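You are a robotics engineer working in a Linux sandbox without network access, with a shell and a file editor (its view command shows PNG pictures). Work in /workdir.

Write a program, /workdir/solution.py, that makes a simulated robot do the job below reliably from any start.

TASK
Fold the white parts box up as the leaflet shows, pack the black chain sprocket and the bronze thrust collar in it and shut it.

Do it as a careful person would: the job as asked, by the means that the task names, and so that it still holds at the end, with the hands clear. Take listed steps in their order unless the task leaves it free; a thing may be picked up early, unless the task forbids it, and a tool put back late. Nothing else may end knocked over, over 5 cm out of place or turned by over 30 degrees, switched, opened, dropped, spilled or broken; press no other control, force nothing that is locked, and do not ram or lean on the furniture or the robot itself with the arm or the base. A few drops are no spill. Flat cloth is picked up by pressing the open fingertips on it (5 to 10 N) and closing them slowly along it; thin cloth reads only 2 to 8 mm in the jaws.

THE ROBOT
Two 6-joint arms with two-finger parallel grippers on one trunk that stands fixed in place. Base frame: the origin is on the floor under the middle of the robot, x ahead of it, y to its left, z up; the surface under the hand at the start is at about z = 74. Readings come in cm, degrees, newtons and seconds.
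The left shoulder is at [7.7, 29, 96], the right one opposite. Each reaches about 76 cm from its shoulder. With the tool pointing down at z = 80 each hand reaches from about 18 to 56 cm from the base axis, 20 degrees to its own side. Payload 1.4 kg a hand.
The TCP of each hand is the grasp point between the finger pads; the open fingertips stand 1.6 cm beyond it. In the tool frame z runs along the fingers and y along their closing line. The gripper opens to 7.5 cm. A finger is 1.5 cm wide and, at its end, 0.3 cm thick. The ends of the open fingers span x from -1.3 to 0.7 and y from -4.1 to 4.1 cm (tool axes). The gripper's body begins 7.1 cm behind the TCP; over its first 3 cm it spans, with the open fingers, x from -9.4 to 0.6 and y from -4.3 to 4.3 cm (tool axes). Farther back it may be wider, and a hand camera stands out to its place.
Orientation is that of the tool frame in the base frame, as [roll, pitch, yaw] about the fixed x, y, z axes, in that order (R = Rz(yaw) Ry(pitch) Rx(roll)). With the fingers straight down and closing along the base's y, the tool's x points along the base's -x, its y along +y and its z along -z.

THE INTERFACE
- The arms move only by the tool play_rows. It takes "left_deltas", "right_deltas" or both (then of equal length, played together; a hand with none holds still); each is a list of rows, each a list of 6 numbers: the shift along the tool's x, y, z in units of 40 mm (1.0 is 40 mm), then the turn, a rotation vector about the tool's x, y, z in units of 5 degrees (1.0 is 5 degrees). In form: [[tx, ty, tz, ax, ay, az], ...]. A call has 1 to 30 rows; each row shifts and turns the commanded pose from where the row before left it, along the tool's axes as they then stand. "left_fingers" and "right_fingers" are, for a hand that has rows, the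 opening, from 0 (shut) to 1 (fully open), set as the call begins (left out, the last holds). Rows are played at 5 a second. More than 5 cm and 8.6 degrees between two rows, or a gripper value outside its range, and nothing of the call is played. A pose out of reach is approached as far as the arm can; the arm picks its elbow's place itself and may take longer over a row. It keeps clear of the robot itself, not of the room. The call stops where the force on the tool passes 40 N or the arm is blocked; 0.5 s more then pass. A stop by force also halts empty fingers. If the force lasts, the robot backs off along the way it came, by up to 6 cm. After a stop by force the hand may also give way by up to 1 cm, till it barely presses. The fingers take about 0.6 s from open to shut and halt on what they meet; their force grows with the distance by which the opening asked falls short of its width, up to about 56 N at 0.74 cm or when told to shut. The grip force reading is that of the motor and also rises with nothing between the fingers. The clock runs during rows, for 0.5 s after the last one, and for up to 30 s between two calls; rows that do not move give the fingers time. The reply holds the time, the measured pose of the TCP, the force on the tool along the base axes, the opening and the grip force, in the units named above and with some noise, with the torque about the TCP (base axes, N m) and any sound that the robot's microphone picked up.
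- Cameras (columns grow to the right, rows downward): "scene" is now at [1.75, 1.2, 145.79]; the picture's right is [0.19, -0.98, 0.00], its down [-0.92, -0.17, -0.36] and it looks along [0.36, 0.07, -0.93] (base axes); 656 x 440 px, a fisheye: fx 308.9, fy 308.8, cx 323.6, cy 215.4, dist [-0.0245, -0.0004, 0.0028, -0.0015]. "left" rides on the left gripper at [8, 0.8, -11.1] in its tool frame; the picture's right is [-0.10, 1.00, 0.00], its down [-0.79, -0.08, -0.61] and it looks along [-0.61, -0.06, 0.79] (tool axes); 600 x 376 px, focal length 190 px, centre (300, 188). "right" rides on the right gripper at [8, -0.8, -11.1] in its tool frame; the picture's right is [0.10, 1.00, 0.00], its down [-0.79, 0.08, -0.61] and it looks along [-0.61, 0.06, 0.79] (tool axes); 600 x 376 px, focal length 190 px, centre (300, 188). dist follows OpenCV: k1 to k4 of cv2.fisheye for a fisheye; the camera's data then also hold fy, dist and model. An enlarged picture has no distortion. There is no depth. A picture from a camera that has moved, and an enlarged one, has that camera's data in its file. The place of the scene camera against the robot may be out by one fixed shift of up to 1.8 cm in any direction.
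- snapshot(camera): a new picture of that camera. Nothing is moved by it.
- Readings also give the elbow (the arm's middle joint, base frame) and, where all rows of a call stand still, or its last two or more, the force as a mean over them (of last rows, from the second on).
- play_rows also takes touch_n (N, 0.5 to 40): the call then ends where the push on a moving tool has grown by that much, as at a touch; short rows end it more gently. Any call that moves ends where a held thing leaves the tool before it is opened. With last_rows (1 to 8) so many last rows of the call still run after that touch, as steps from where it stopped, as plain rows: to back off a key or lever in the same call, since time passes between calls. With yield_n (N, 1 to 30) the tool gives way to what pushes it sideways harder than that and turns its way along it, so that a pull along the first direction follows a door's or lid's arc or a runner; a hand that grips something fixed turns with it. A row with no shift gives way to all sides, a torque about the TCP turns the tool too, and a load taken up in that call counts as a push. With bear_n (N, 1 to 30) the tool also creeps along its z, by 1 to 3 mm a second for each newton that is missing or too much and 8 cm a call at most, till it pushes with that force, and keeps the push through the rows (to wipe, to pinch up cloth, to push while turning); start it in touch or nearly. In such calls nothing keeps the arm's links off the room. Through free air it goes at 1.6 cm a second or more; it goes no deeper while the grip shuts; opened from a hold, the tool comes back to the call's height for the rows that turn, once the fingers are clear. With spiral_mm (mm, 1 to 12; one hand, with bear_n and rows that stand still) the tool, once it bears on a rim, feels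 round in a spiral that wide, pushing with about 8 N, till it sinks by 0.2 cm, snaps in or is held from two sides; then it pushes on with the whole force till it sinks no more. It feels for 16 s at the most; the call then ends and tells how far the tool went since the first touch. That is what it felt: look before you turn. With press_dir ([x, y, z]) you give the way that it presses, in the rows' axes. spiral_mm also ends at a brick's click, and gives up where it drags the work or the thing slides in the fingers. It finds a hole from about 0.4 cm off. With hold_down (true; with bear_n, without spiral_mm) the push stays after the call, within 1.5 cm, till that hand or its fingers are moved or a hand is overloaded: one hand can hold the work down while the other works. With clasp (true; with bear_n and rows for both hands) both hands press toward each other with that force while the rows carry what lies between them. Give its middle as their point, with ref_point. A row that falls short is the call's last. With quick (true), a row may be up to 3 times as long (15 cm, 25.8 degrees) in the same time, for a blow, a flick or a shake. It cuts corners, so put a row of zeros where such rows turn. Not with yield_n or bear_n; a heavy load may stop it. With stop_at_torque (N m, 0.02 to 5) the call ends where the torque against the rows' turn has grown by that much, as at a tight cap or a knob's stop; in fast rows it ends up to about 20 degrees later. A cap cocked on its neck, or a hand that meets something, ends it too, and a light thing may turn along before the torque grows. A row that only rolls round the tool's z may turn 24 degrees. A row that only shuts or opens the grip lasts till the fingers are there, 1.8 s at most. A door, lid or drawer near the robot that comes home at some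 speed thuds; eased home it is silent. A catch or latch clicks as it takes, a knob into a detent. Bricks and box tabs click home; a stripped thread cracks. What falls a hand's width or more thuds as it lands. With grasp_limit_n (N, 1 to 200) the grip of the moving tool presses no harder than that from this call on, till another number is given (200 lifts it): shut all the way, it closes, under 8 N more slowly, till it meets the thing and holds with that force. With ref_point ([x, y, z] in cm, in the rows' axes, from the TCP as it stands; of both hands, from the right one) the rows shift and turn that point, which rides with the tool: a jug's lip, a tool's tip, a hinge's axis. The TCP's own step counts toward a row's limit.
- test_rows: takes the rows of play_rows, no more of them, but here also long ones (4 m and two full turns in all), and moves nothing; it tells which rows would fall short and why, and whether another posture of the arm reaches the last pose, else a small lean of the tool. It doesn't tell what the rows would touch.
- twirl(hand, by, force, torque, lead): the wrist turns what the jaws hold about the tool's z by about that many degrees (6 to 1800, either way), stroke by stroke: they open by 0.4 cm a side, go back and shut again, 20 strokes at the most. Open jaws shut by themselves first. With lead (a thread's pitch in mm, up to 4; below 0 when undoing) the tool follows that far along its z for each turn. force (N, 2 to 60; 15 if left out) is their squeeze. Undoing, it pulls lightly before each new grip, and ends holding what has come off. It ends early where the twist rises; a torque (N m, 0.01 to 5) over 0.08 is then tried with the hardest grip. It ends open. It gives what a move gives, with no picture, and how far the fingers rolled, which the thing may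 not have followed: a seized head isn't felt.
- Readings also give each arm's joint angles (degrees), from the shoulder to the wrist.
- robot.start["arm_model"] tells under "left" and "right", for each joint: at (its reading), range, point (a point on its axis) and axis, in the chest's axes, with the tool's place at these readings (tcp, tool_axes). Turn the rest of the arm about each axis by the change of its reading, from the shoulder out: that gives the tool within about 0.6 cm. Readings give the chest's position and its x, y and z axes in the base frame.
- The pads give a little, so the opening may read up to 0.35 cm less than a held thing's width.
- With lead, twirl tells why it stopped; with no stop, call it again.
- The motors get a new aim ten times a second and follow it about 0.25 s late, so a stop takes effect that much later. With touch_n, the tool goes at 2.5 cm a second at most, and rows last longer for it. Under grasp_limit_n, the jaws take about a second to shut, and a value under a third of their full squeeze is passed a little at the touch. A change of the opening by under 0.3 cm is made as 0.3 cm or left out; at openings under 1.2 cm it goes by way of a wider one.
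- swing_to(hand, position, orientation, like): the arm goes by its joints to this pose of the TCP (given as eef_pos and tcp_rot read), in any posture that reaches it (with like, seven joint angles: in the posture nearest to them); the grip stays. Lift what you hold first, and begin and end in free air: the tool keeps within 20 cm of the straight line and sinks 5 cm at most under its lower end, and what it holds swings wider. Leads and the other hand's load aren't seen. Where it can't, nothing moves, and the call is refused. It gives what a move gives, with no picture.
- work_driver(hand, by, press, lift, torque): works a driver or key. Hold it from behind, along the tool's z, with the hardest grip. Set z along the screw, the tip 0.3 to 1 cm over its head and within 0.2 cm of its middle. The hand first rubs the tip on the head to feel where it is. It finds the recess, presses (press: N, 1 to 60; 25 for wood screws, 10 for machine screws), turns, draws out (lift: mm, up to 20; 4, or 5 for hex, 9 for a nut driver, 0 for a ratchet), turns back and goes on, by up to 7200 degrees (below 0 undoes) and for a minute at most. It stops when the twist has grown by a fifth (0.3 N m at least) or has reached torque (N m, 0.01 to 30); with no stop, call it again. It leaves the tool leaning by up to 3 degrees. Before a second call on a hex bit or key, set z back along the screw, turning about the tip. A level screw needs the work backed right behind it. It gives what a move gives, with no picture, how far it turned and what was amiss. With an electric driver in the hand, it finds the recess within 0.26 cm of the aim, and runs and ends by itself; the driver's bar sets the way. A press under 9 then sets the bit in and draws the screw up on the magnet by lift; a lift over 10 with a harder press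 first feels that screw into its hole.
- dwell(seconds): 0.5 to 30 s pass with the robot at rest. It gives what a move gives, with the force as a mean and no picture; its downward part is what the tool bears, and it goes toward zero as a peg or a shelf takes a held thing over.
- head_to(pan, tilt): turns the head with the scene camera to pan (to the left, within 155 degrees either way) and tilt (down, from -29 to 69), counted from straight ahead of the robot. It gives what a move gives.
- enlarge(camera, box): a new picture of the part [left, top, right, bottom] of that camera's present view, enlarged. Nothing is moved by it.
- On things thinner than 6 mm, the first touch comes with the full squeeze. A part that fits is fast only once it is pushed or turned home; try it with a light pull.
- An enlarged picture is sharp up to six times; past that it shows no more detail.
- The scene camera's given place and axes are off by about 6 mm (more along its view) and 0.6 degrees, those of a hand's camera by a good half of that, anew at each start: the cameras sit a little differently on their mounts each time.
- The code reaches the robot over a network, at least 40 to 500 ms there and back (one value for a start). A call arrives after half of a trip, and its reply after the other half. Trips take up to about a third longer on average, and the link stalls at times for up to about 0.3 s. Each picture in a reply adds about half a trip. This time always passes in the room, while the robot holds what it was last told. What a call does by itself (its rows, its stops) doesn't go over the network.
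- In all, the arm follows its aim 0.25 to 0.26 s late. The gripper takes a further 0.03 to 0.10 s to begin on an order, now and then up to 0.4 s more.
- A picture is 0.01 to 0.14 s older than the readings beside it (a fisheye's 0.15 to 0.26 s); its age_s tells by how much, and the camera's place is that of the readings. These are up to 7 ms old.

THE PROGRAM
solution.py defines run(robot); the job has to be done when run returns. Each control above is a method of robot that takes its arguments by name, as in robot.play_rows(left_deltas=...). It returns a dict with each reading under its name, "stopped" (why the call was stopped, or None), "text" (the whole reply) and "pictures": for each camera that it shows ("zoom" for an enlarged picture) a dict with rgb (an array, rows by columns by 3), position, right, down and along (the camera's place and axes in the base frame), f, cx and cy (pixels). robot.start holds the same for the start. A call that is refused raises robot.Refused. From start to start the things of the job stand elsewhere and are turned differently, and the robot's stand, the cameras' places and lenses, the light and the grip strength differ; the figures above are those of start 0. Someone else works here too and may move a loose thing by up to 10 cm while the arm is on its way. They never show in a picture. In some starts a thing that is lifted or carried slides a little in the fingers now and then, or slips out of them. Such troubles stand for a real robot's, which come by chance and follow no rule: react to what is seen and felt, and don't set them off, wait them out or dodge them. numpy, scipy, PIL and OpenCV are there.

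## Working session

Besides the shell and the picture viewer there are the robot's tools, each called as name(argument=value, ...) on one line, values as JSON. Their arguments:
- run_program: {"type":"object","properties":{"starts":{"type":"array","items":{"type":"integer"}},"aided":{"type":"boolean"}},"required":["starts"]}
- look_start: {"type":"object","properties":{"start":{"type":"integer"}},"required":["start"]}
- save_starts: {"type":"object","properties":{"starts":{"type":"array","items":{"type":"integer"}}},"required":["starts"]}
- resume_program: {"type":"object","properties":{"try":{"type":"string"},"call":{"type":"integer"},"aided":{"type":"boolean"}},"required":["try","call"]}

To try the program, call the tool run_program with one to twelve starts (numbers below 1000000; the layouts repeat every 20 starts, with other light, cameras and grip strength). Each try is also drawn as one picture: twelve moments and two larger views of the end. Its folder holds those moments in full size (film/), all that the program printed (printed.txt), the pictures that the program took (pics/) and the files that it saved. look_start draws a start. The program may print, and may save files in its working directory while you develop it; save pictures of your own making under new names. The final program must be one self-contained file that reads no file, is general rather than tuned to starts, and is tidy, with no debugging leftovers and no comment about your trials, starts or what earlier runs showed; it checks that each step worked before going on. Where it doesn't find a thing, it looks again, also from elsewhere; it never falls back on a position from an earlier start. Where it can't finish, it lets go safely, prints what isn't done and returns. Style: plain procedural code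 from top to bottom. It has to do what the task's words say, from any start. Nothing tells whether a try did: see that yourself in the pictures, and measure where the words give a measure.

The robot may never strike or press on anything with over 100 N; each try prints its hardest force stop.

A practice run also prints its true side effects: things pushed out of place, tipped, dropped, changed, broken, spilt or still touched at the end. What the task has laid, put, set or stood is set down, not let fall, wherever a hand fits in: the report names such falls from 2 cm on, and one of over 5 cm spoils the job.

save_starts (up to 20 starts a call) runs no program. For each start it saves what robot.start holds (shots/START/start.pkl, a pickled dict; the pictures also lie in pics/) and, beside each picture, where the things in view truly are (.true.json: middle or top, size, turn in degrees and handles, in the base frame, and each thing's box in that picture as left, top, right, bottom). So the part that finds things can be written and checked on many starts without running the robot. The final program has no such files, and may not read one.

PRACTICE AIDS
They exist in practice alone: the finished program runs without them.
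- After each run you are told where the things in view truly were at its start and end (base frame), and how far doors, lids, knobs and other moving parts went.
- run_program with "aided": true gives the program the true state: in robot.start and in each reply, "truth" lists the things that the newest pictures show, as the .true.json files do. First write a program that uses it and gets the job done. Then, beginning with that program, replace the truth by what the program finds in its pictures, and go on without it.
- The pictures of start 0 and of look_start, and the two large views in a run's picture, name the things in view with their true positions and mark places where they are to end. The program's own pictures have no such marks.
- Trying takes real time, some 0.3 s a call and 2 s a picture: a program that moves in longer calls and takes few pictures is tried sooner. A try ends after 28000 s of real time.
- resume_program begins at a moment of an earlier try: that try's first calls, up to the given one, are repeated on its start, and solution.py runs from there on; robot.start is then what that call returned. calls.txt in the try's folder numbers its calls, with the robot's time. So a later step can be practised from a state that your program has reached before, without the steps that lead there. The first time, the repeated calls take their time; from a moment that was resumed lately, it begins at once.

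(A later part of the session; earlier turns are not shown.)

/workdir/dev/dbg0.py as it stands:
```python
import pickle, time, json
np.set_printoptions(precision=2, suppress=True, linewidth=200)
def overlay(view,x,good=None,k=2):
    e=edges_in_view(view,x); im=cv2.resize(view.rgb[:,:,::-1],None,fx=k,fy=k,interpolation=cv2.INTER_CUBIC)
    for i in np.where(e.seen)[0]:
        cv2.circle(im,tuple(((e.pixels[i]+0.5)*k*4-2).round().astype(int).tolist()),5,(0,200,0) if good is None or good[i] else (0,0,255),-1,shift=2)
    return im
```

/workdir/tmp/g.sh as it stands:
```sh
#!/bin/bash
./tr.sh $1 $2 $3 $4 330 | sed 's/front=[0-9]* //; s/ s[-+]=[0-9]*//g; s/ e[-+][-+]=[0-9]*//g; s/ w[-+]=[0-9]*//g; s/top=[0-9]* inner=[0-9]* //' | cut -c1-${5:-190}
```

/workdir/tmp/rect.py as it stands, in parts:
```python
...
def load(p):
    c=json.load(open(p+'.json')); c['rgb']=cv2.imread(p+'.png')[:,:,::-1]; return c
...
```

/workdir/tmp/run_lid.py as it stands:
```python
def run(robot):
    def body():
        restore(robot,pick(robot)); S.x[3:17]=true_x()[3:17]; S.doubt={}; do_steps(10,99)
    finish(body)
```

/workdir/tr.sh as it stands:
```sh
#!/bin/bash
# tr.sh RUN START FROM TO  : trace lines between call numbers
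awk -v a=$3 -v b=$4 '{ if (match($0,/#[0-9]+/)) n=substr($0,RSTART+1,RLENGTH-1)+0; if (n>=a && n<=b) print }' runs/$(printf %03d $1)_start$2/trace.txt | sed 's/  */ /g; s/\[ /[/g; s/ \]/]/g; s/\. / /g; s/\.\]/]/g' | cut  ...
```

View /workdir/runs/047_start18/film.png

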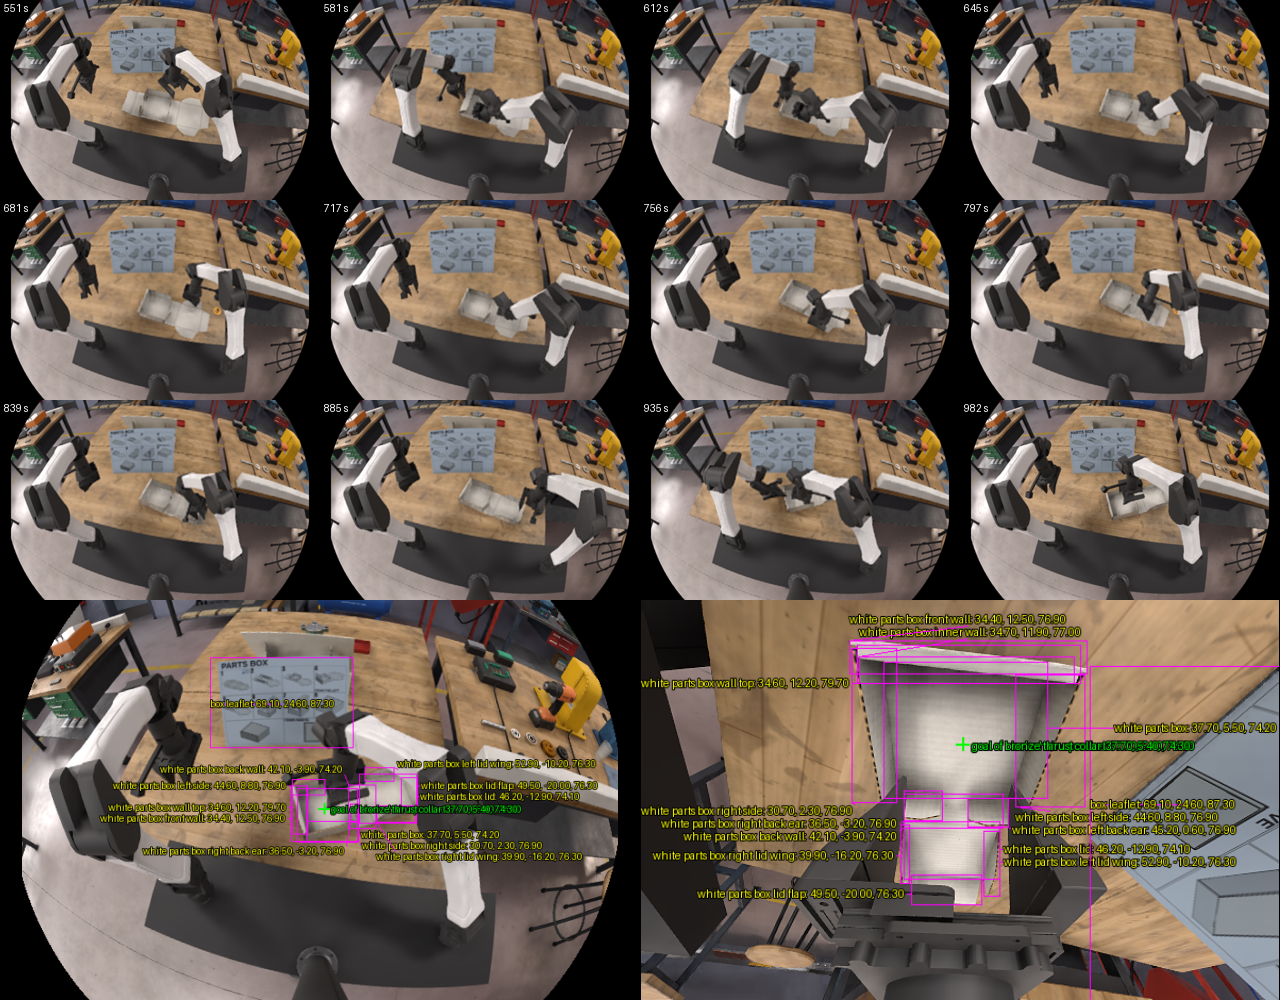

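```bash
cd /workdir; tmp/g.sh 47 18 380 460 170; grep -n "parts\|room" runs/041_start18/trace.txt | head
```

```text
#386 travel:9 r [3.2 29.2 10.1] d [-0.1 -0.1 -0.2] F [-5 -3 -0] op 7.50 g 0 B[42.4, 9.2, 74.2],166,0
 look 0 #387 r ok=True 255/0.83 dpose [0 0.2] -0.3 {} 0.2s B[42.4, 9.2, 74.2],166,0
#388 pin:2 r [3.2 29 1] d [0.1 0.1 -0.3] F [0 -1 2] op 7.50 g 0 B[42.4, 9.2, 74.2],166,0
#389 pin:3 r [3.2 29 -0] d [0.2 0.3 0.1] F [1 -2 31] op 7.45 g 0 B[42.4, 9.2, 74.2],166,0
#390 prise:6 r [3.2 28.7 -0] d [-0 0.9 0.2] F [1 4 28] op 6.26 g 6 B[42.3, 9.1, 74.2],166,0
#391 prise:9 r [3.2 29 0.5] d [-0.1 0.4 -0] F [1 7 28] op 5.74 g 10 flap=8 B[42.3, 9.0, 74.2],166,0
#392 prise:11 r [3.2 28 2.2] d [-0.1 0.7 -0.5] F [4 6 20] op 4.42 g 4 flap=48 B[42.4, 9.3, 74.2],166,0
#393 prise:12 r [3.2 28 2.2] d [-0.1 0.8 -0.4] F [2 5 14] op 4.25 g 7 flap=47 B[42.4, 9.4, 74.2],166,0
#394 prise:13 r [3.2 29 2.5] d [-0 1.2 0.2] F [-3 -3 3] op 7.46 g 0 flap=23 B[42.4, 9.4, 74.2],166,0
#395 prise:14 r [3.2 29.6 5.3] d [-0.1 0.1 -0.2] F [-2 -4 0] op 7.50 g 0 flap=23 B[42.5, 9.5, 74.1],166,0
== 848 #395 prise flap r flap=23 B[42.5, 9.5, 74.1],166,0
#396 travel:9 r [3.2 29.2 10.1] d [-0.1 0 0.1] F [-3 -2 0] op 7.50 g 0 top=80 flap=23 B[42.5, 9.5, 74.1],166,0
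 look 1 #397 r ok=True 257/0.84 dpose [0.1 0.2] -0.4 {} 1.0s top=80 flap=23 B[42.5, 9.5, 74.1],166,0
#398 bend:4 r [3.2 30.7 1.2] d [0.2 0.4 -0.4] F [1 1 3] op 3.80 g 0 top=80 flap=22 B[42.5, 9.5, 74.2],166,0
#399 bend:5 r [3.2 30.7 1.2] d [0.2 0.3 -0.3] F [1 4 8] op 2.19 g 16 top=80 flap=19 B[42.3, 9.1, 74.2],166,0
#400 bend:7 r [3.2 30.7 1.2] d [0.3 0.4 -0.4] F [0 2 3] op 3.79 g 0 top=80 flap=19 B[42.3, 9.1, 74.2],166,0
#401 bend:8 r [3.2 31.3 4.1] d [-0.1 -0.1 0.1] F [1 -1 -2] op 3.79 g 0 top=80 flap=19 B[42.3, 9.1, 74.2],166,0
== 861 #401 bend flap r 101.7 top=80 flap=19 B[42.3, 9.1, 74.2],166,0
#402 travel:9 r [3.2 29.2 10.1] d [-0.1 -0.1 -0.1] F [-0 2 -3] op 7.49 g 0 flap=19 B[42.3, 9.1, 74.2],166,0
 look 2 #403 r ok=True 256/0.82 dpose [0.3 0.4] -0.4 {'flap': -5.9} 1.0s flap=19 B[42.3, 9.1, 74.2],166,0
#404 pin:2 r [3.2 28.9 1.2] d [0.1 0.1 -0.2] F [-1 -0 2] op 7.49 g 0 flap=19 B[42.3, 9.1, 74.2],166,0
#405 pin:3 r [3.2 28.9 0.2] d [0.1 0.3 0] F [-1 4 28] op 7.46 g 0 flap=19 B[42.3, 9.1, 74.2],166,0
#406 prise:6 r [3.2 28.6 0.2] d [0 0.2 0] F [1 6 26] op 6.68 g 10 flap=19 B[42.3, 9.1, 74.2],166,0
#407 prise:9 r [3.2 28.7 0.5] d [-0 0.2 -0] F [1 6 25] op 6.41 g 12 flap=27 B[42.3, 9.1, 74.2],166,0
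#408 prise:11 r [3.2 27.6 2.3] d [-0 -0.6 -0.8] F [3 4 18] op 4.11 g 0 flap=94 B[42.3, 9.1, 74.2],166,0
#409 prise:12 r [3.2 27.6 2.3] d [-0.3 -1.2 -1.8] F [3 4 11] op 0.27 g 14 flap=130 B[42.8, 9.6, 74.2],165,0
#410 prise:13 r [3.2 28.4 2.5] d [-0.3 0.8 0.1] F [-5 -2 3] op 7.42 g 0 flap=72 B[42.8, 9.6, 74.2],165,0
#411 prise:14 r [3.2 29 5.3] d [-0 0.1 -0.1] F [-2 -4 -1] op 7.46 g 0 flap=72 B[42.8, 9.7, 74.2],165,0
== 883 #411 prise flap r flap=72 B[42.8, 9.7, 74.2],165,0
#412 travel:9 r [3.2 29.2 10.1] d [-0.1 -0.1 0.1] F [-3 -3 1] op 7.46 g 0 top=80 flap=72 B[42.8, 9.7, 74.2],165,0
 look 3 #413 r ok=True 239/0.82 dpose [0.2 0.2] 0.1 {} 0.9s top=80 flap=72 B[42.8, 9.7, 74.2],165,0
== 885 #413 CHECKPOINT 11 top=80 flap=72 B[42.8, 9.7, 74.2],165,0
#414 park:3 r [2.5 47 23.5] d [0.1 -0 0.2] F [-0 -1 -2] op 7.46 g 0 flap=72 B[42.8, 9.7, 74.2],165,0
#415 travel:9 l [8 -0 9] d [0.7 0.6 -1] F [2 -1 1] op 7.50 g 0 B[42.8, 9.7, 74.2],165,0
 look 4 #416 l ok=True 104/0.83 dpose [0.1 0.2] 0.2 {} 0.1s B[42.8, 9.7, 74.2],165,0
#417 carry:2 l [8 -0 3.2] d [-0.1 0.9 -0.4] F [-0 -1 2] op 5.00 g 0 B[42.8, 9.7, 74.2],165,0
#418 carry:3 l [8 -0 3.2] d [0 0.9 -0.6] F [-0 -1 4] op 0.21 g 55 B[42.4, 9.8, 74.2],165,0
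#419 carry:7 l [8 0 3.2] d [0.3 0.3 -0.3] F [3 -6 1] op 0.21 g 55 B[41.7, 8.9, 74.5],-155,0
#420 carry:8 l [8 0 3.2] d [0.3 0.4 -0.2] F [2 -5 1] op 4.01 g 0 B[41.7, 8.9, 74.2],-155,0
== 902 #420 carry [42.5 9 -2.7] B[41.7, 8.9, 74.2],-155,0
#421 station:23 l [8 0 9] d [0.4 0.2 -0.7] F [-1 -2 -2] op 4.01 g 0 B[41.7, 8.9, 74.2],-155,0
 look 5 #422 l ok=True 98/0.77 dpose [-0.1 0.3] 0.1 {} 0.4s B[41.7, 8.9, 74.2],-155,0
#423 park:3 l [0.6 -33.2 23.6] d [0.2 0.2 -0.1] F [-4 2 2] op 4.01 g 0 flap=72 B[41.7, 8.9, 74.2],-155,0
#424 travel:9 r [6 10.5 9.9] d [0 -0.2 0.1] F [7 1 0] op 7.46 g 0 B[41.7, 8.9, 74.2],-155,0
 look 6 #425 r ok=True 135/0.94 dpose [-0 0.3] 0.3 {} 0.2s flap=72 B[41.7, 8.9, 74.2],-155,0
#426 travel:6 l [-2.8 -26.5 23.4] d [0.2 0.1 -0.2] F [-3 1 1] op 4.01 g 0 flap=72 B[41.7, 8.9, 74.2],-155,0
#427 travel:9 l [-0.5 -8.3 8] d [0.2 0.4 -0.6] F [-1 -0 2] op 0.00 g 41 B[41.7, 8.9, 74.2],-155,0
#428 touch_down:2 l [-0 -6.9 7.1] d [0.1 0.5 -0.3] F [-1 -1 2] op 0.00 g 42 B[41.7, 8.9, 74.2],-155,0
#429 touch_down:3 l [-0 -6.9 6.1] d [-0.1 0.4 0.2] F [0 -5 20] op 0.00 g 41 B[41.7, 8.9, 74.1],-155,0
#430 fold_ear:11 r [4.7 8.6 4.3] d [0.1 -0 -0.4] F [-7 0 -1] op 3.96 g 0 B[41.7, 8.9, 74.1],-155,0
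#431 fold_ear:12 r [4.7 8.6 4.3] d [0 -0.2 -0.6] F [-4 -2 0] op 0.25 g 22 B[41.7, 8.9, 74.1],-154,0
#433 fold_ear:13 r [6.1 4.2 4] d [-0.3 0.9 -0.1] F [-5 1 -0] op 0.36 g 24 B[41.8, 8.8, 74.3],-154,1
#434 fold_ear:14 r [4.4 7.6 4.3] d [0.2 0.1 -0.6] F [-8 -2 -1] op 0.25 g 18 B[41.8, 8.7, 74.1],-155,0
#435 fold_ear:15 r [4.4 7.6 4.3] d [0.1 0 -0.6] F [-6 -1 -1] op 3.55 g 0 B[41.8, 8.7, 74.1],-155,0
#436 fold_ear:16 r [4.2 7.6 9.9] d [-0.3 0.1 0.3] F [9 1 -1] op 3.55 g 0 B[41.8, 8.7, 74.1],-155,0
#437 release_blank:1 l [-0 -6.9 6.6] d [0.1 0.6 -0.1] F [-0 -1 -3] op 0.00 g 42 B[41.8, 8.7, 74.2],-155,0
#438 release_blank:2 l [-0.5 -8.3 8] d [0.1 0.3 -0.2] F [0 1 -3] op 0.00 g 42 B[41.8, 8.7, 74.2],-155,0
#439 park:3 l [-2.8 -26.5 23.4] d [0.2 0.4 0.1] F [-0 1 -2] op 0.00 g 42 B[41.8, 8.7, 74.2],-155,0
#440 travel:9 r [6 10.5 9.9] d [-0 0.1 -0.4] F [-8 -1 0] op 7.45 g 0 flap=72 B[41.8, 8.7, 74.2],-155,0
 look 7 #441 r ok=True 133/0.96 dpose [-0.1 0.2] -0.0 {'top': -7.2, 'inner': 6.8} 0.8s flap=72 B[41.8, 8.7, 74.2],-155,0
== 951 #441 fold_ear flap=72 B[41.8, 8.7, 74.2],-155,0
== 951 #441 CHECKPOINT 12 flap=72 B[41.8, 8.7, 74.2],-155,0
#442 park:3 r [28 34.2 23.5] d [-0 -0.1 0.3] F [-3 1 2] op 7.45 g 0 flap=72 B[41.8, 8.7, 74.2],-155,0
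#444 travel:9 l [8 0 9] d [0.1 0.6 -0.3] F [1 -6 0] op 7.45 g 0 B[41.8, 8.7, 74.2],-155,0
 look 8 #445 l ok=True 87/0.70 dpose [-0.1 0.2] -0.2 {'top': -7.2, 'inner': 6.8} 0.3s B[41.8, 8.7, 74.2],-155,0
#446 carry:2 l [8 0 3.2] d [0.2 0.6 -0.4] F [-0 -0 1] op 5.05 g 0 B[41.8, 8.7, 74.2],-155,0
#447 carry:3 l [8 0 3.2] d [0.2 0.6 -0.5] F [-1 -2 2] op 0.21 g 55 B[41.3, 8.4, 74.2],-155,0
#448 carry:7 l [8 0 3.2] d [0.1 0.6 -0.5] F [-2 6 -0] op 0.21 g 55 B[37.7, 5.5, 74.2],-155,0
#449 carry:8 l [8 0 3.2] d [0.1 0.6 -0.5] F [-2 4 -1] op 4.01 g 0 B[37.7, 5.5, 74.2],-155,0
== 972 #449 carry [38 6 -2.7] B[37.7, 5.5, 74.2],-155,0
#450 station:23 l [8 0 9] d [0.3 0.1 -0.6] F [1 -0 -2] op 4.01 g 0 B[37.7, 5.5, 74.2],-155,0
 look 9 #451 l ok=True 117/0.91 dpose [-0.1 0.3] -0.4 {'top': -7.2, 'inner': 6.8} 0.3s B[37.7, 5.5, 74.2],-155,0
#452 park:3 l [-4 -34.1 23.6] d [0.1 0.3 -0] F [-3 0 1] op 4.01 g 0 flap=72 B[37.7, 5.5, 74.2],-155,0
#453 travel:9 r [-0 0 10] d [0 -0.2 -0] F [7 2 0] op 7.45 g 0 B[37.7, 5.5, 74.2],-155,0
 look 10 #454 r ok=True 67/0.93 dpose [-0.1 0.4] -0.3 {'top': -7.2, 'inner': 6.8} 0.2s flap=72 B[37.7, 5.5, 74.2],-155,0
== 981 #454 end flap=72 B[37.7, 5.5, 74.2],-155,0
```

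```bash
cd /workdir; for d in runs/039* runs/038* runs/037*; do echo $d $(stat -c '%y' $d/printed.txt | cut -c1-19) $(tail -1 $d/printed.txt); done; python3 - <<'E'
import pickle,sys
sys.path.insert(0,'.')
import numpy as np
k,c=pickle.load(open('runs/047_start18/ck_12.pkl','rb'))
print([(p.place,p.packed) for p in k['parts']],k['table_edge'],k['table_end'],c)
E
cat ck.py b.sh
```

```text
runs/039_start0 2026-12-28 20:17:10 real 4063
runs/039_start14 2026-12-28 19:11:50 real 139
runs/039_start18 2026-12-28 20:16:15 real 3968
runs/039_start4 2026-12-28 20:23:42 real 4451
runs/039_start8 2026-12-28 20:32:18 real 4971
runs/038_start0 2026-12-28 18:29:46 real 1269
runs/038_start18 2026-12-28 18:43:26 real 2085
runs/038_start3 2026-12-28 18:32:19 real 1418
runs/037_start0 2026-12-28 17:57:09 real 450.0515420436859
runs/037_start18 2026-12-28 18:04:18 real 873.9848954677582
runs/037_start3 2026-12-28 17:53:43 real 239.08602952957153
runs/037_start6 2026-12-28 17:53:36 real 231.11278319358826
[(array([ 50., -29.]), False), (array([ 40., -29.]), False)] 19.0 -35.0 441
# usage: ck.py RUN:START:tag ...  -> prints BLOBS (time -> blob) for embedding
import sys,glob,zlib,base64,pickle
out={}
for a in sys.argv[1:]:
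    r,s,t=a.split(':'); f=glob.glob(f'runs/{int(r):03d}_*start{s}*/**/ck_{t}.pkl',recursive=True)
    f=[x for x in f if f'start{s}/' in x or f'start{s}_' in x][0]; b=open(f,'rb').read(); keep,call=pickle.loads(b)
    out[keep['time']]=base64.b64encode(zlib.compress(b)); print('call',call,f,file=sys.stderr)
print('BLOBS=%r'%out); print("def pick(robot): return BLOBS[min(BLOBS,key=lambda t:abs(t-robot.start['time_s']))]")
#!/bin/bash
# dev build: all parts + debugging aids + stdin
cd /workdir; cat src/[a-y]_*.py dev/dbg0.py dev/dbg1.py - > solution.py
```

```bash
cd /workdir; sed 's/do_steps(10,99)/do_steps(13,99)/' tmp/run_lid.py > tmp/run_lid3.py; (python3 ck.py 47:18:12; cat tmp/run_lid3.py) | ./b.sh
```

```text
call 441 runs/047_start18/ck_12.pkl
```

resume_program(try="047_start18", call=441, aided=true)

```text
start 18: the program ran to its end; ended at 1076 s after 57 calls; force stops 0; side effects: none; picture: runs/048_start18/film.png
truly, at the start (base frame, cm): white parts box middle [28.8, 29.9, 74.1], turned -160.0 degrees; black chain sprocket middle [38.2, -8.7, 74.8], turned 78.0 degrees; white parts box inside top [28.9, 29.7, 74.3], turned -160.0 degrees; bronze thrust collar middle [50.9, -7.2, 74.8], turned -3.0 degrees; white parts box back wall middle [32.3, 20.1, 74.1], turned to -0.0 degrees (shut 90.0, open 0.0); white parts box right side middle [19.0, 26.4, 74.1], turned to -0.0 degrees (shut 90.0, open 0.0); white parts box left side middle [38.7, 33.4, 74.1], turned to -0.0 degrees (shut 90.0, open 0.0); white parts box right back ear middle [22.5, 16.7, 74.1], turned to 0.0 degrees (shut 90.0, open 0.0); white parts box left back ear middle [42.1, 23.7, 74.1], turned to 0.0 degrees (shut 90.0, open 0.0); white parts box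 front wall middle [25.3, 39.7, 74.1], turned to -0.0 degrees (shut 90.0, open 0.0); white parts box wall top middle [24.3, 42.6, 74.1], turned to -0.0 degrees (shut 90.0, open 0.0); white parts box left front ear middle [35.2, 43.0, 74.1], turned to -0.0 degrees (shut 90.0, open 0.0); white parts box lid middle [35.7, 10.7, 74.1], turned to 0.0 degrees (shut 90.0, open 0.0); white parts box inner wall middle [23.3, 45.5, 74.1], turned to -0.0 degrees (shut 90.0, open 0.0); white parts box right lid wing middle [27.0, 7.3, 74.1], turned to 0.0 degrees (shut 90.0, open 0.0); white parts box left lid wing middle [44.5, 13.6, 74.1], turned to 0.0 degrees (shut 90.0, open 0.0)
truly, at the end (base frame, cm): white parts box middle [37.5, 18.0, 74.2], turned -156.0 degrees; white parts box wall top middle [34.5, 24.8, 79.7], turned to 90.4 degrees (shut 90.0, open 0.0); white parts box front wall middle [34.4, 25.1, 76.9], turned to 89.5 degrees (shut 90.0, open 0.0); white parts box lid middle [37.8, 17.4, 79.3], turned to 94.6 degrees (shut 90.0, open 0.0); white parts box inner wall middle [34.7, 24.4, 76.9], turned to 88.9 degrees (shut 90.0, open 0.0); white parts box lid flap middle [34.9, 24.0, 76.7], turned to 85.2 degrees (shut 90.0, open 0.0); white parts box right front ear middle [30.2, 22.9, 76.9], turned to 89.6 degrees (shut 90.0, open 0.0); white parts box back wall middle [40.6, 10.9, 76.9], turned to 87.9 degrees (shut 90.0, open 0.0); white parts box right back ear middle [36.1, 9.4, 76.9], turned to 89.5 degrees (shut 90.0, open 0.0); white parts box right lid wing middle [31.2, 14.7, 77.2], turned to 92.3 degrees (shut 90.0, open 0.0); white parts box right side middle [30.5, 15.0, 76.9], turned to 89.7 degrees (shut 90.0, open 0.0); white parts box left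 lid wing middle [44.3, 20.5, 77.2], turned to 90.0 degrees (shut 90.0, open 0.0); white parts box left side middle [44.5, 21.1, 76.9], turned to 89.7 degrees (shut 90.0, open 0.0); box leaflet middle [69.1, 24.6, 87.3], turned -79.0 degrees
truly, parts that move: white parts box back wall turns from 90 (shut) to 0 (open) degrees: -0 at the start, -1.3 to 90.5 on the way, 87.9 at the end; white parts box right side turns from 90 (shut) to 0 (open) degrees: -0 at the start, -0 to 90.5 on the way, 89.7 at the end; white parts box left side turns from 90 (shut) to 0 (open) degrees: -0 at the start, -0 to 89.7 on the way, 89.7 at the end; white parts box right back ear turns from 90 (shut) to 0 (open) degrees: 0 at the start, 0 to 146.5 on the way, 89.5 at the end; white parts box left back ear turns from 90 (shut) to 0 (open) degrees: 0 at the start, 0 to 90.6 on the way, 89.5 at the end; white parts box front wall turns from 90 (shut) to 0 (open) degrees: -0 at the start, -0 to 90.5 on the way, 89.5 at the end; white parts box wall top turns from 90 (shut) to 0 (open) degrees: -0 at the start, -0 to 90.4 on the way, 90.4 at the end; white parts box left front ear turns from 90 (shut) to 0 (open) degrees: -0 at the start, -0 to -0 on the way, -0 at the end
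1076 #498 end front=90 top=90 inner=89 back=88 lid=95 flap=85 s-=90 w-=90 e-+=90 s+=90 w+=92 e+-=90 e++=90 B[37.5, 18.0, 74.2],-156,0
real 749
```

```bash
cd /workdir; tmp/g.sh 48 18 441 560 170
```

```text
#442 park:3 r [28 34.2 23.5] d [-0.1 -0 0.3] F [-4 3 2] op 7.45 g 0 flap=72 B[41.8, 8.7, 74.2],-155,0
#444 travel:9 l [8 0 9] d [0.2 0.6 -0.4] F [2 -5 0] op 7.45 g 0 flap=72 B[41.8, 8.7, 74.2],-155,0
 look 0 #445 l ok=True 106/0.82 dpose [-0 0.1] -0.2 {} 0.3s flap=72 B[41.8, 8.7, 74.2],-155,0
#446 carry:2 l [8 0 3.2] d [0.2 0.6 -0.4] F [-1 -0 2] op 5.05 g 0 flap=72 B[41.8, 8.7, 74.2],-155,0
#447 carry:3 l [8 0 3.2] d [0.2 0.6 -0.5] F [-0 -0 5] op 0.21 g 55 flap=72 B[41.2, 8.4, 74.1],-155,0
#448 carry:7 l [8 0 3.2] d [-0.1 0.7 -0.5] F [-0 4 0] op 0.21 g 55 flap=72 B[37.7, 17.5, 74.2],-155,0
#449 carry:8 l [8 0 3.2] d [0 0.6 -0.5] F [-1 5 -2] op 4.01 g 0 flap=72 B[37.7, 17.5, 74.2],-155,0
== 974 #449 carry [38 18 -2.7] flap=72 B[37.7, 17.5, 74.2],-155,0
#450 station:23 l [8 0 9] d [0.1 0.3 -0.3] F [1 1 -2] op 4.01 g 0 flap=72 B[37.7, 17.5, 74.2],-155,0
 look 1 #451 l ok=True 104/0.89 dpose [0 0.2] -0.5 {} 0.3s flap=72 B[37.7, 17.5, 74.2],-155,0
#452 park:3 l [0.7 -24.2 23.7] d [0.2 0.1 -0.2] F [1 1 -2] op 4.01 g 0 flap=72 B[37.7, 17.5, 74.2],-155,0
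#453 travel:9 r [1.2 20 16] d [-0.1 -0.3 0.2] F [9 2 -2] op 7.45 g 0 flap=72 B[37.7, 17.5, 74.2],-155,0
 look 2 #454 r ok=True 319/0.85 dpose [0 0.2] -0.4 {} 0.2s flap=72 B[37.7, 17.5, 74.2],-155,0
#455 travel:6 l [-2.7 -17.1 23.4] d [0.2 0.1 -0.1] F [-0 -0 -3] op 4.01 g 0 flap=72 B[37.7, 17.5, 74.2],-155,0
#456 travel:9 l [1.2 -8 9] d [0.4 0.6 -0.7] F [-0 1 2] op 0.00 g 41 flap=72 B[37.7, 17.5, 74.2],-155,0
#457 touch_down:2 l [1.2 -6.9 7.1] d [0.2 0.5 -0.6] F [-1 -2 2] op 0.00 g 42 flap=72 B[37.7, 17.5, 74.2],-155,0
#458 touch_down:3 l [1.2 -6.9 6.1] d [-0.1 0.7 0.1] F [1 -4 22] op 0.00 g 42 flap=72 B[37.9, 17.3, 74.1],-155,0
 look 3 #459 r ok=True 298/0.82 dpose [-0 0.3] -0.6 {'top': -2.3, 'inner': 2.2} 0.2s flap=72 B[37.9, 17.3, 74.1],-155,0
#460 lift_lid:9 r [1.2 28.3 2.6] d [-0.1 0.6 0.1] F [-2 1 2] op 3.95 g 0 flap=72 B[37.9, 17.3, 74.1],-155,0
#461 lift_lid:10 r [1.2 28.3 2.6] d [-0.2 0.1 0.2] F [-2 2 6] op 0.23 g 29 flap=72 B[37.9, 17.3, 74.1],-155,0
#462 lift_lid:11 r [1.2 18.6 17.9] d [-0.2 0.4 0] F [8 7 -3] op 0.23 g 29 back=41 lid=14 flap=68 B[37.9, 17.1, 74.2],-156,0
#463 lift_lid:12 r [1.2 18.6 17.9] d [-0.1 0.4 0.1] F [8 7 -3] op 0.23 g 29 back=42 lid=12 flap=69 B[37.9, 17.1, 74.2],-156,0
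#466 lift_lid:14 r [1.2 25.5 10.8] d [0 0.3 0] F [-0 -1 2] op 0.23 g 29 back=22 lid=2 flap=74 B[38.0, 17.0, 74.1],-156,0
#467 lift_lid:15 r [1.2 25.5 10.8] d [-0.1 0 0] F [0 -1 2] op 4.03 g 0 back=16 flap=72 B[38.0, 17.0, 74.1],-155,0
#468 lift_lid:16 r [1.2 20 16] d [-0.1 0 0.2] F [9 2 -3] op 4.03 g 0 back=16 flap=72 B[38.0, 17.0, 74.1],-155,0
 look 4 #469 r ok=True 298/0.84 dpose [-0 0.4] -0.7 {'top': -3.3, 'inner': 3.2} 0.6s back=16 flap=72 B[38.0, 17.0, 74.1],-155,0
== 1017 #469 lift_lid lid r back=16 flap=72 B[38.0, 17.0, 74.1],-155,0
== 1017 #469 CHECKPOINT lifted back=16 flap=72 B[38.0, 17.0, 74.1],-155,0
#470 swing_lid:4 r [1.2 23.8 1.1] d [-0.1 0.2 0.1] F [0 1 2] op 0.00 g 39 back=17 flap=72 B[38.0, 17.0, 74.1],-155,0
#471 swing_lid:6 r [1.2 17 9.3] d [-0.3 0.6 0] F [-4 2 -3] op 0.00 g 39 back=42 lid=10 flap=74 B[38.0, 17.0, 74.1],-155,0
#472 swing_lid:6 r [1.2 11.2 12.5] d [-0.2 0.8 -0.8] F [0 1 -3] op 0.00 g 39 back=67 lid=9 flap=73 B[38.0, 17.0, 74.1],-155,0
#473 swing_lid:6 r [1.2 6.5 12.6] d [-0.5 0.6 0.2] F [5 2 0] op 0.00 g 39 back=90 lid=9 flap=73 B[38.0, 17.0, 74.1],-155,0
#474 swing_lid:6 r [1.2 1.9 10.8] d [-0.9 1.2 0.1] F [5 3 1] op 0.00 g 38 back=90 lid=47 flap=73 B[38.0, 17.0, 74.1],-155,0
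#475 swing_lid:6 r [1.2 1.4 10.2] d [-0.9 1 0.3] F [6 4 2] op 0.00 g 39 back=90 lid=53 flap=73 B[38.0, 17.0, 74.1],-155,0
#476 swing_lid:8 l [1.2 -7.1 6.9] d [0 0.4 -0.3] F [0 -1 -4] op 0.00 g 42 back=90 lid=52 flap=73 B[37.8, 17.4, 74.1],-156,0
#477 swing_lid:9 l [1.2 -12.5 10.5] d [-0.1 0.4 -0.2] F [-0 1 -2] op 0.00 g 42 back=90 lid=51 flap=73 B[37.7, 17.6, 74.2],-156,0
 look 5 #478 l ok=True 57/0.72 dpose [0.1 0.2] 0.1 {'top': -3.3, 'inner': 3.3} 0.7s back=90 lid=51 flap=73 B[37.7, 17.6, 74.2],-156,0
#479 lower_lid:4 r [1.2 0.6 8.5] d [-0.8 0.4 0.8] F [6 4 2] op 0.00 g 39 back=90 lid=64 flap=73 B[37.4, 18.3, 74.1],-156,0
 look 6 #480 l ok=True 97/0.86 dpose [0.1 0.2] -0.6 {'top': -3.3, 'inner': 3.3} 0.4s back=90 lid=64 flap=73 B[37.4, 18.3, 74.2],-156,0
#482 tuck_flap:4 l [1.2 -7.6 8.8] d [0.1 0.4 -0.4] F [-0 -3 4] op 0.00 g 42 back=90 lid=67 flap=90 B[37.5, 18.1, 74.1],-156,0
#483 tuck_flap:6 l [1.1 -6.9 8.5] d [0.1 0.3 -0.4] F [-1 -3 1] op 0.00 g 42 back=90 lid=67 flap=103 B[37.5, 18.1, 74.1],-156,0
#485 lower_lid:4 r [1.2 0.8 7.2] d [-0.8 0.5 0.1] F [5 3 3] op 0.00 g 39 back=87 lid=86 flap=92 B[37.5, 18.0, 74.1],-156,0
#486 tuck_flap:9 l [1.2 -10 8] d [0.2 0.3 -0.5] F [3 2 2] op 0.00 g 42 back=88 lid=86 flap=92 B[37.5, 18.0, 74.1],-156,0
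 look 7 #487 l ok=True 85/0.91 dpose [0.1 0.4] -0.5 {'top': -3.3, 'inner': 3.2} 0.4s back=88 lid=86 flap=92 B[37.5, 18.0, 74.1],-156,0
#489 lower_lid:4 r [1.3 0.6 6.5] d [-0.7 0.6 -0] F [-0 1 3] op 0.00 g 39 back=88 lid=93 flap=87 B[37.5, 18.0, 74.1],-156,0
#490 lower_lid:4 r [1.3 0.5 6.3] d [-0.4 0.4 -0.3] F [1 2 12] op 0.00 g 38 back=89 lid=94 flap=86 B[37.5, 18.0, 74.1],-156,0
 look 8 #491 l ok=True 70/0.74 dpose [0.1 0.5] -1.0 {'top': -3.3, 'inner': 3.2, 'lid': -2.2, 'flap': 8.0} 0.6s back=89 lid=94 flap=86 B[37.5, 18.0, 74.1],-156,0
== 1056 #492 CHECKPOINT pressed back=89 lid=94 flap=86 B[37.5, 18.0, 74.1],-156,0
#493 lower_lid:4 r [1.3 0.7 7] d [-0.4 0.6 -0.9] F [1 -0 -3] op 0.00 g 39 back=88 lid=95 flap=85 B[37.5, 18.0, 74.1],-156,0
#494 lower_lid:4 r [1.3 1 8.7] d [-0.1 0.2 -1] F [1 -0 -3] op 0.00 g 40 back=88 lid=95 flap=85 B[37.5, 18.0, 74.2],-156,0
#495 lower_lid:4 r [1.3 2.5 11.3] d [0.1 0.3 -1.2] F [-3 -2 -3] op 0.00 g 39 back=88 lid=95 flap=85 B[37.5, 18.0, 74.2],-156,0
 look 9 #497 l ok=True 91/0.83 dpose [0.1 0.4] -1.2 {'top': -3.3, 'inner': 3.2, 'lid': -3.1, 'flap': 8.8, 's-': 2.5, 's+': 3.2} 0.6s back=88 lid=95 flap=85 B[37.5, 18.0, 
VISION RESET
== 1076 #498 rest back=88 lid=95 flap=85 B[37.5, 18.0, 74.2],-156,0
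== 1076 #498 shut_lid back=88 lid=95 flap=85 B[37.5, 18.0, 74.2],-156,0
== 1076 #498 CHECKPOINT 14 back=88 lid=95 flap=85 B[37.5, 18.0, 74.2],-156,0
== 1076 #498 end back=88 lid=95 flap=85 B[37.5, 18.0, 74.2],-156,0
```

View /workdir/runs/048_start18/film.png

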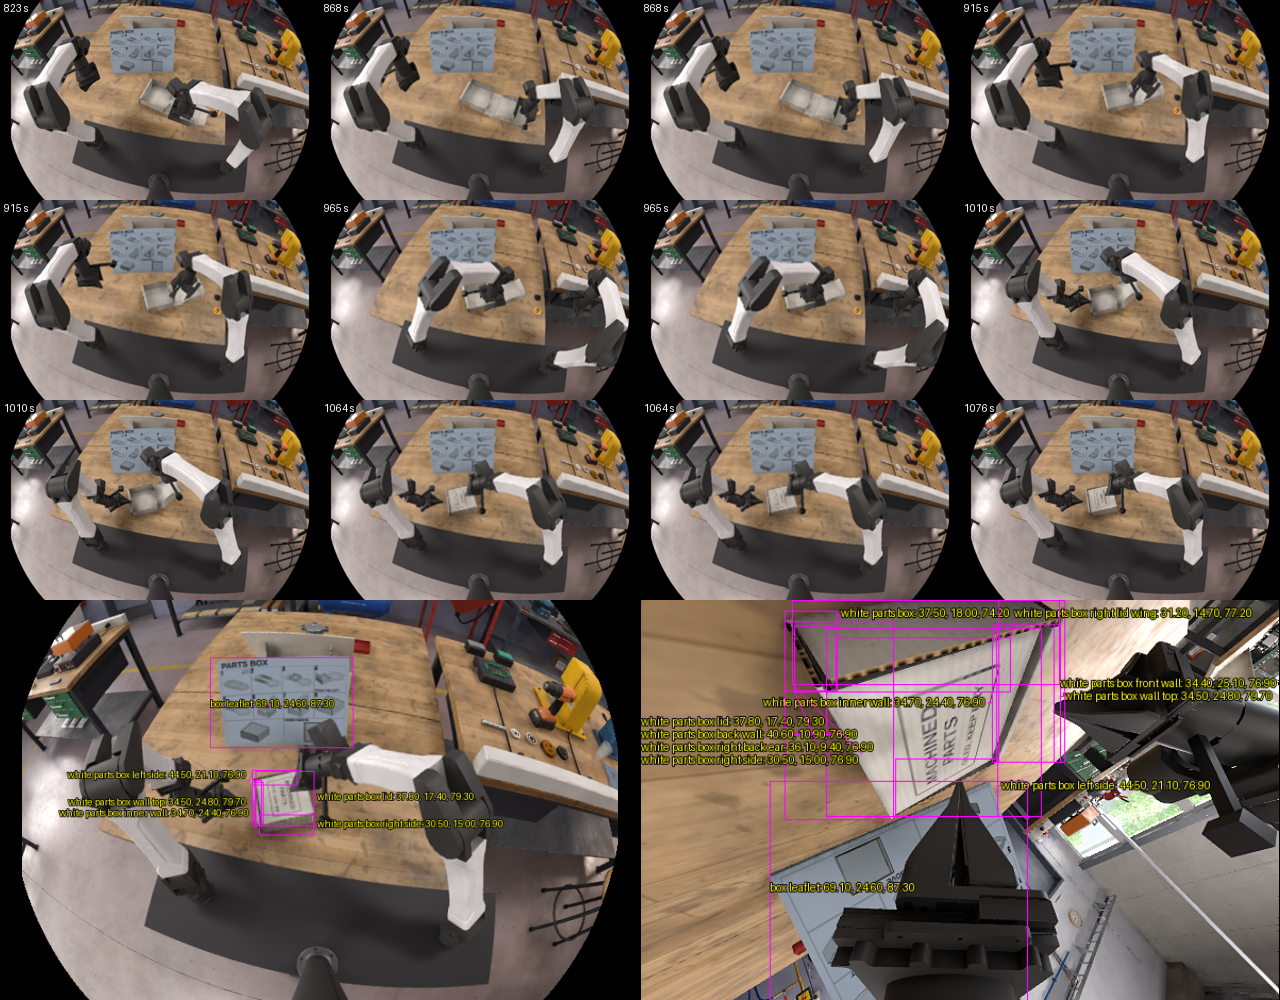

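```bash
cd /workdir; grep -n ">>" runs/048_start18/trace.txt | sed 's/^[0-9]*://' | sort | uniq -c | sort -rn | head -20; cat runs/048_start18/printed.txt | tail; ls runs/048_start18 runs/048_start18/film; ls start0 start0/pics; ls tmp | head -100 | tr '\n' ' '
```

```text
      1   >> taken
1076 #498 end front=90 top=90 inner=89 back=88 lid=95 flap=85 s-=90 w-=90 e-+=90 s+=90 w+=92 e+-=90 e++=90 B[37.5, 18.0, 74.2],-156,0
real 749
runs/048_start18:
calls.txt
ck_14.pkl
ck_lifted.pkl
ck_pressed.pkl
film
film.png
log.pkl
pics
printed.txt
solution.py
trace.txt

runs/048_start18/film:
00_823s.png
01_868s.png
02_868s.png
03_915s.png
04_915s.png
05_965s.png
06_965s.png
07_1010s.png
08_1010s.png
09_1064s.png
10_1064s.png
11_1076s.png
start0:
pics

start0/pics:
000_left.json
000_left.png
000_right.json
000_right.png
000_scene.json
000_scene.png
a.png ac.py all.sh an.py an2.py an3.py an4.py an5.py an6.py b.png cal.pkl cal1.py cal2.py dry_0.txt dry_1.txt dry_10.txt dry_11.txt dry_12.txt dry_13.txt dry_14.txt dry_15.txt dry_16.txt dry_17.txt dry_18.txt dry_19.txt dry_2.txt dry_3.txt dry_4.txt dry_5.txt dry_6.txt dry_7.txt dry_8.txt dry_9.txt e.py e1.py ears.py f.sh f1.py f2.py fitout.py g.py g.sh g_fold_sweep.py lay.py lid.py lid2.py m0.png m1.png new.txt o1 o2 old.txt old_fold.py ops1.py ops2.py ops3.py ops4.py plate.py r.py r1.py rect.py room.json run_lid.py run_lid2.py run_lid3.py run_roll.py s1.py slot.py steps.py sub.py sv.py t1.py t2.py t3.py t4.py t5.py t6.py t7.py top.py tri.py v1.py v2.py v3.py v4.py v5.py x1.py z.py 
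```

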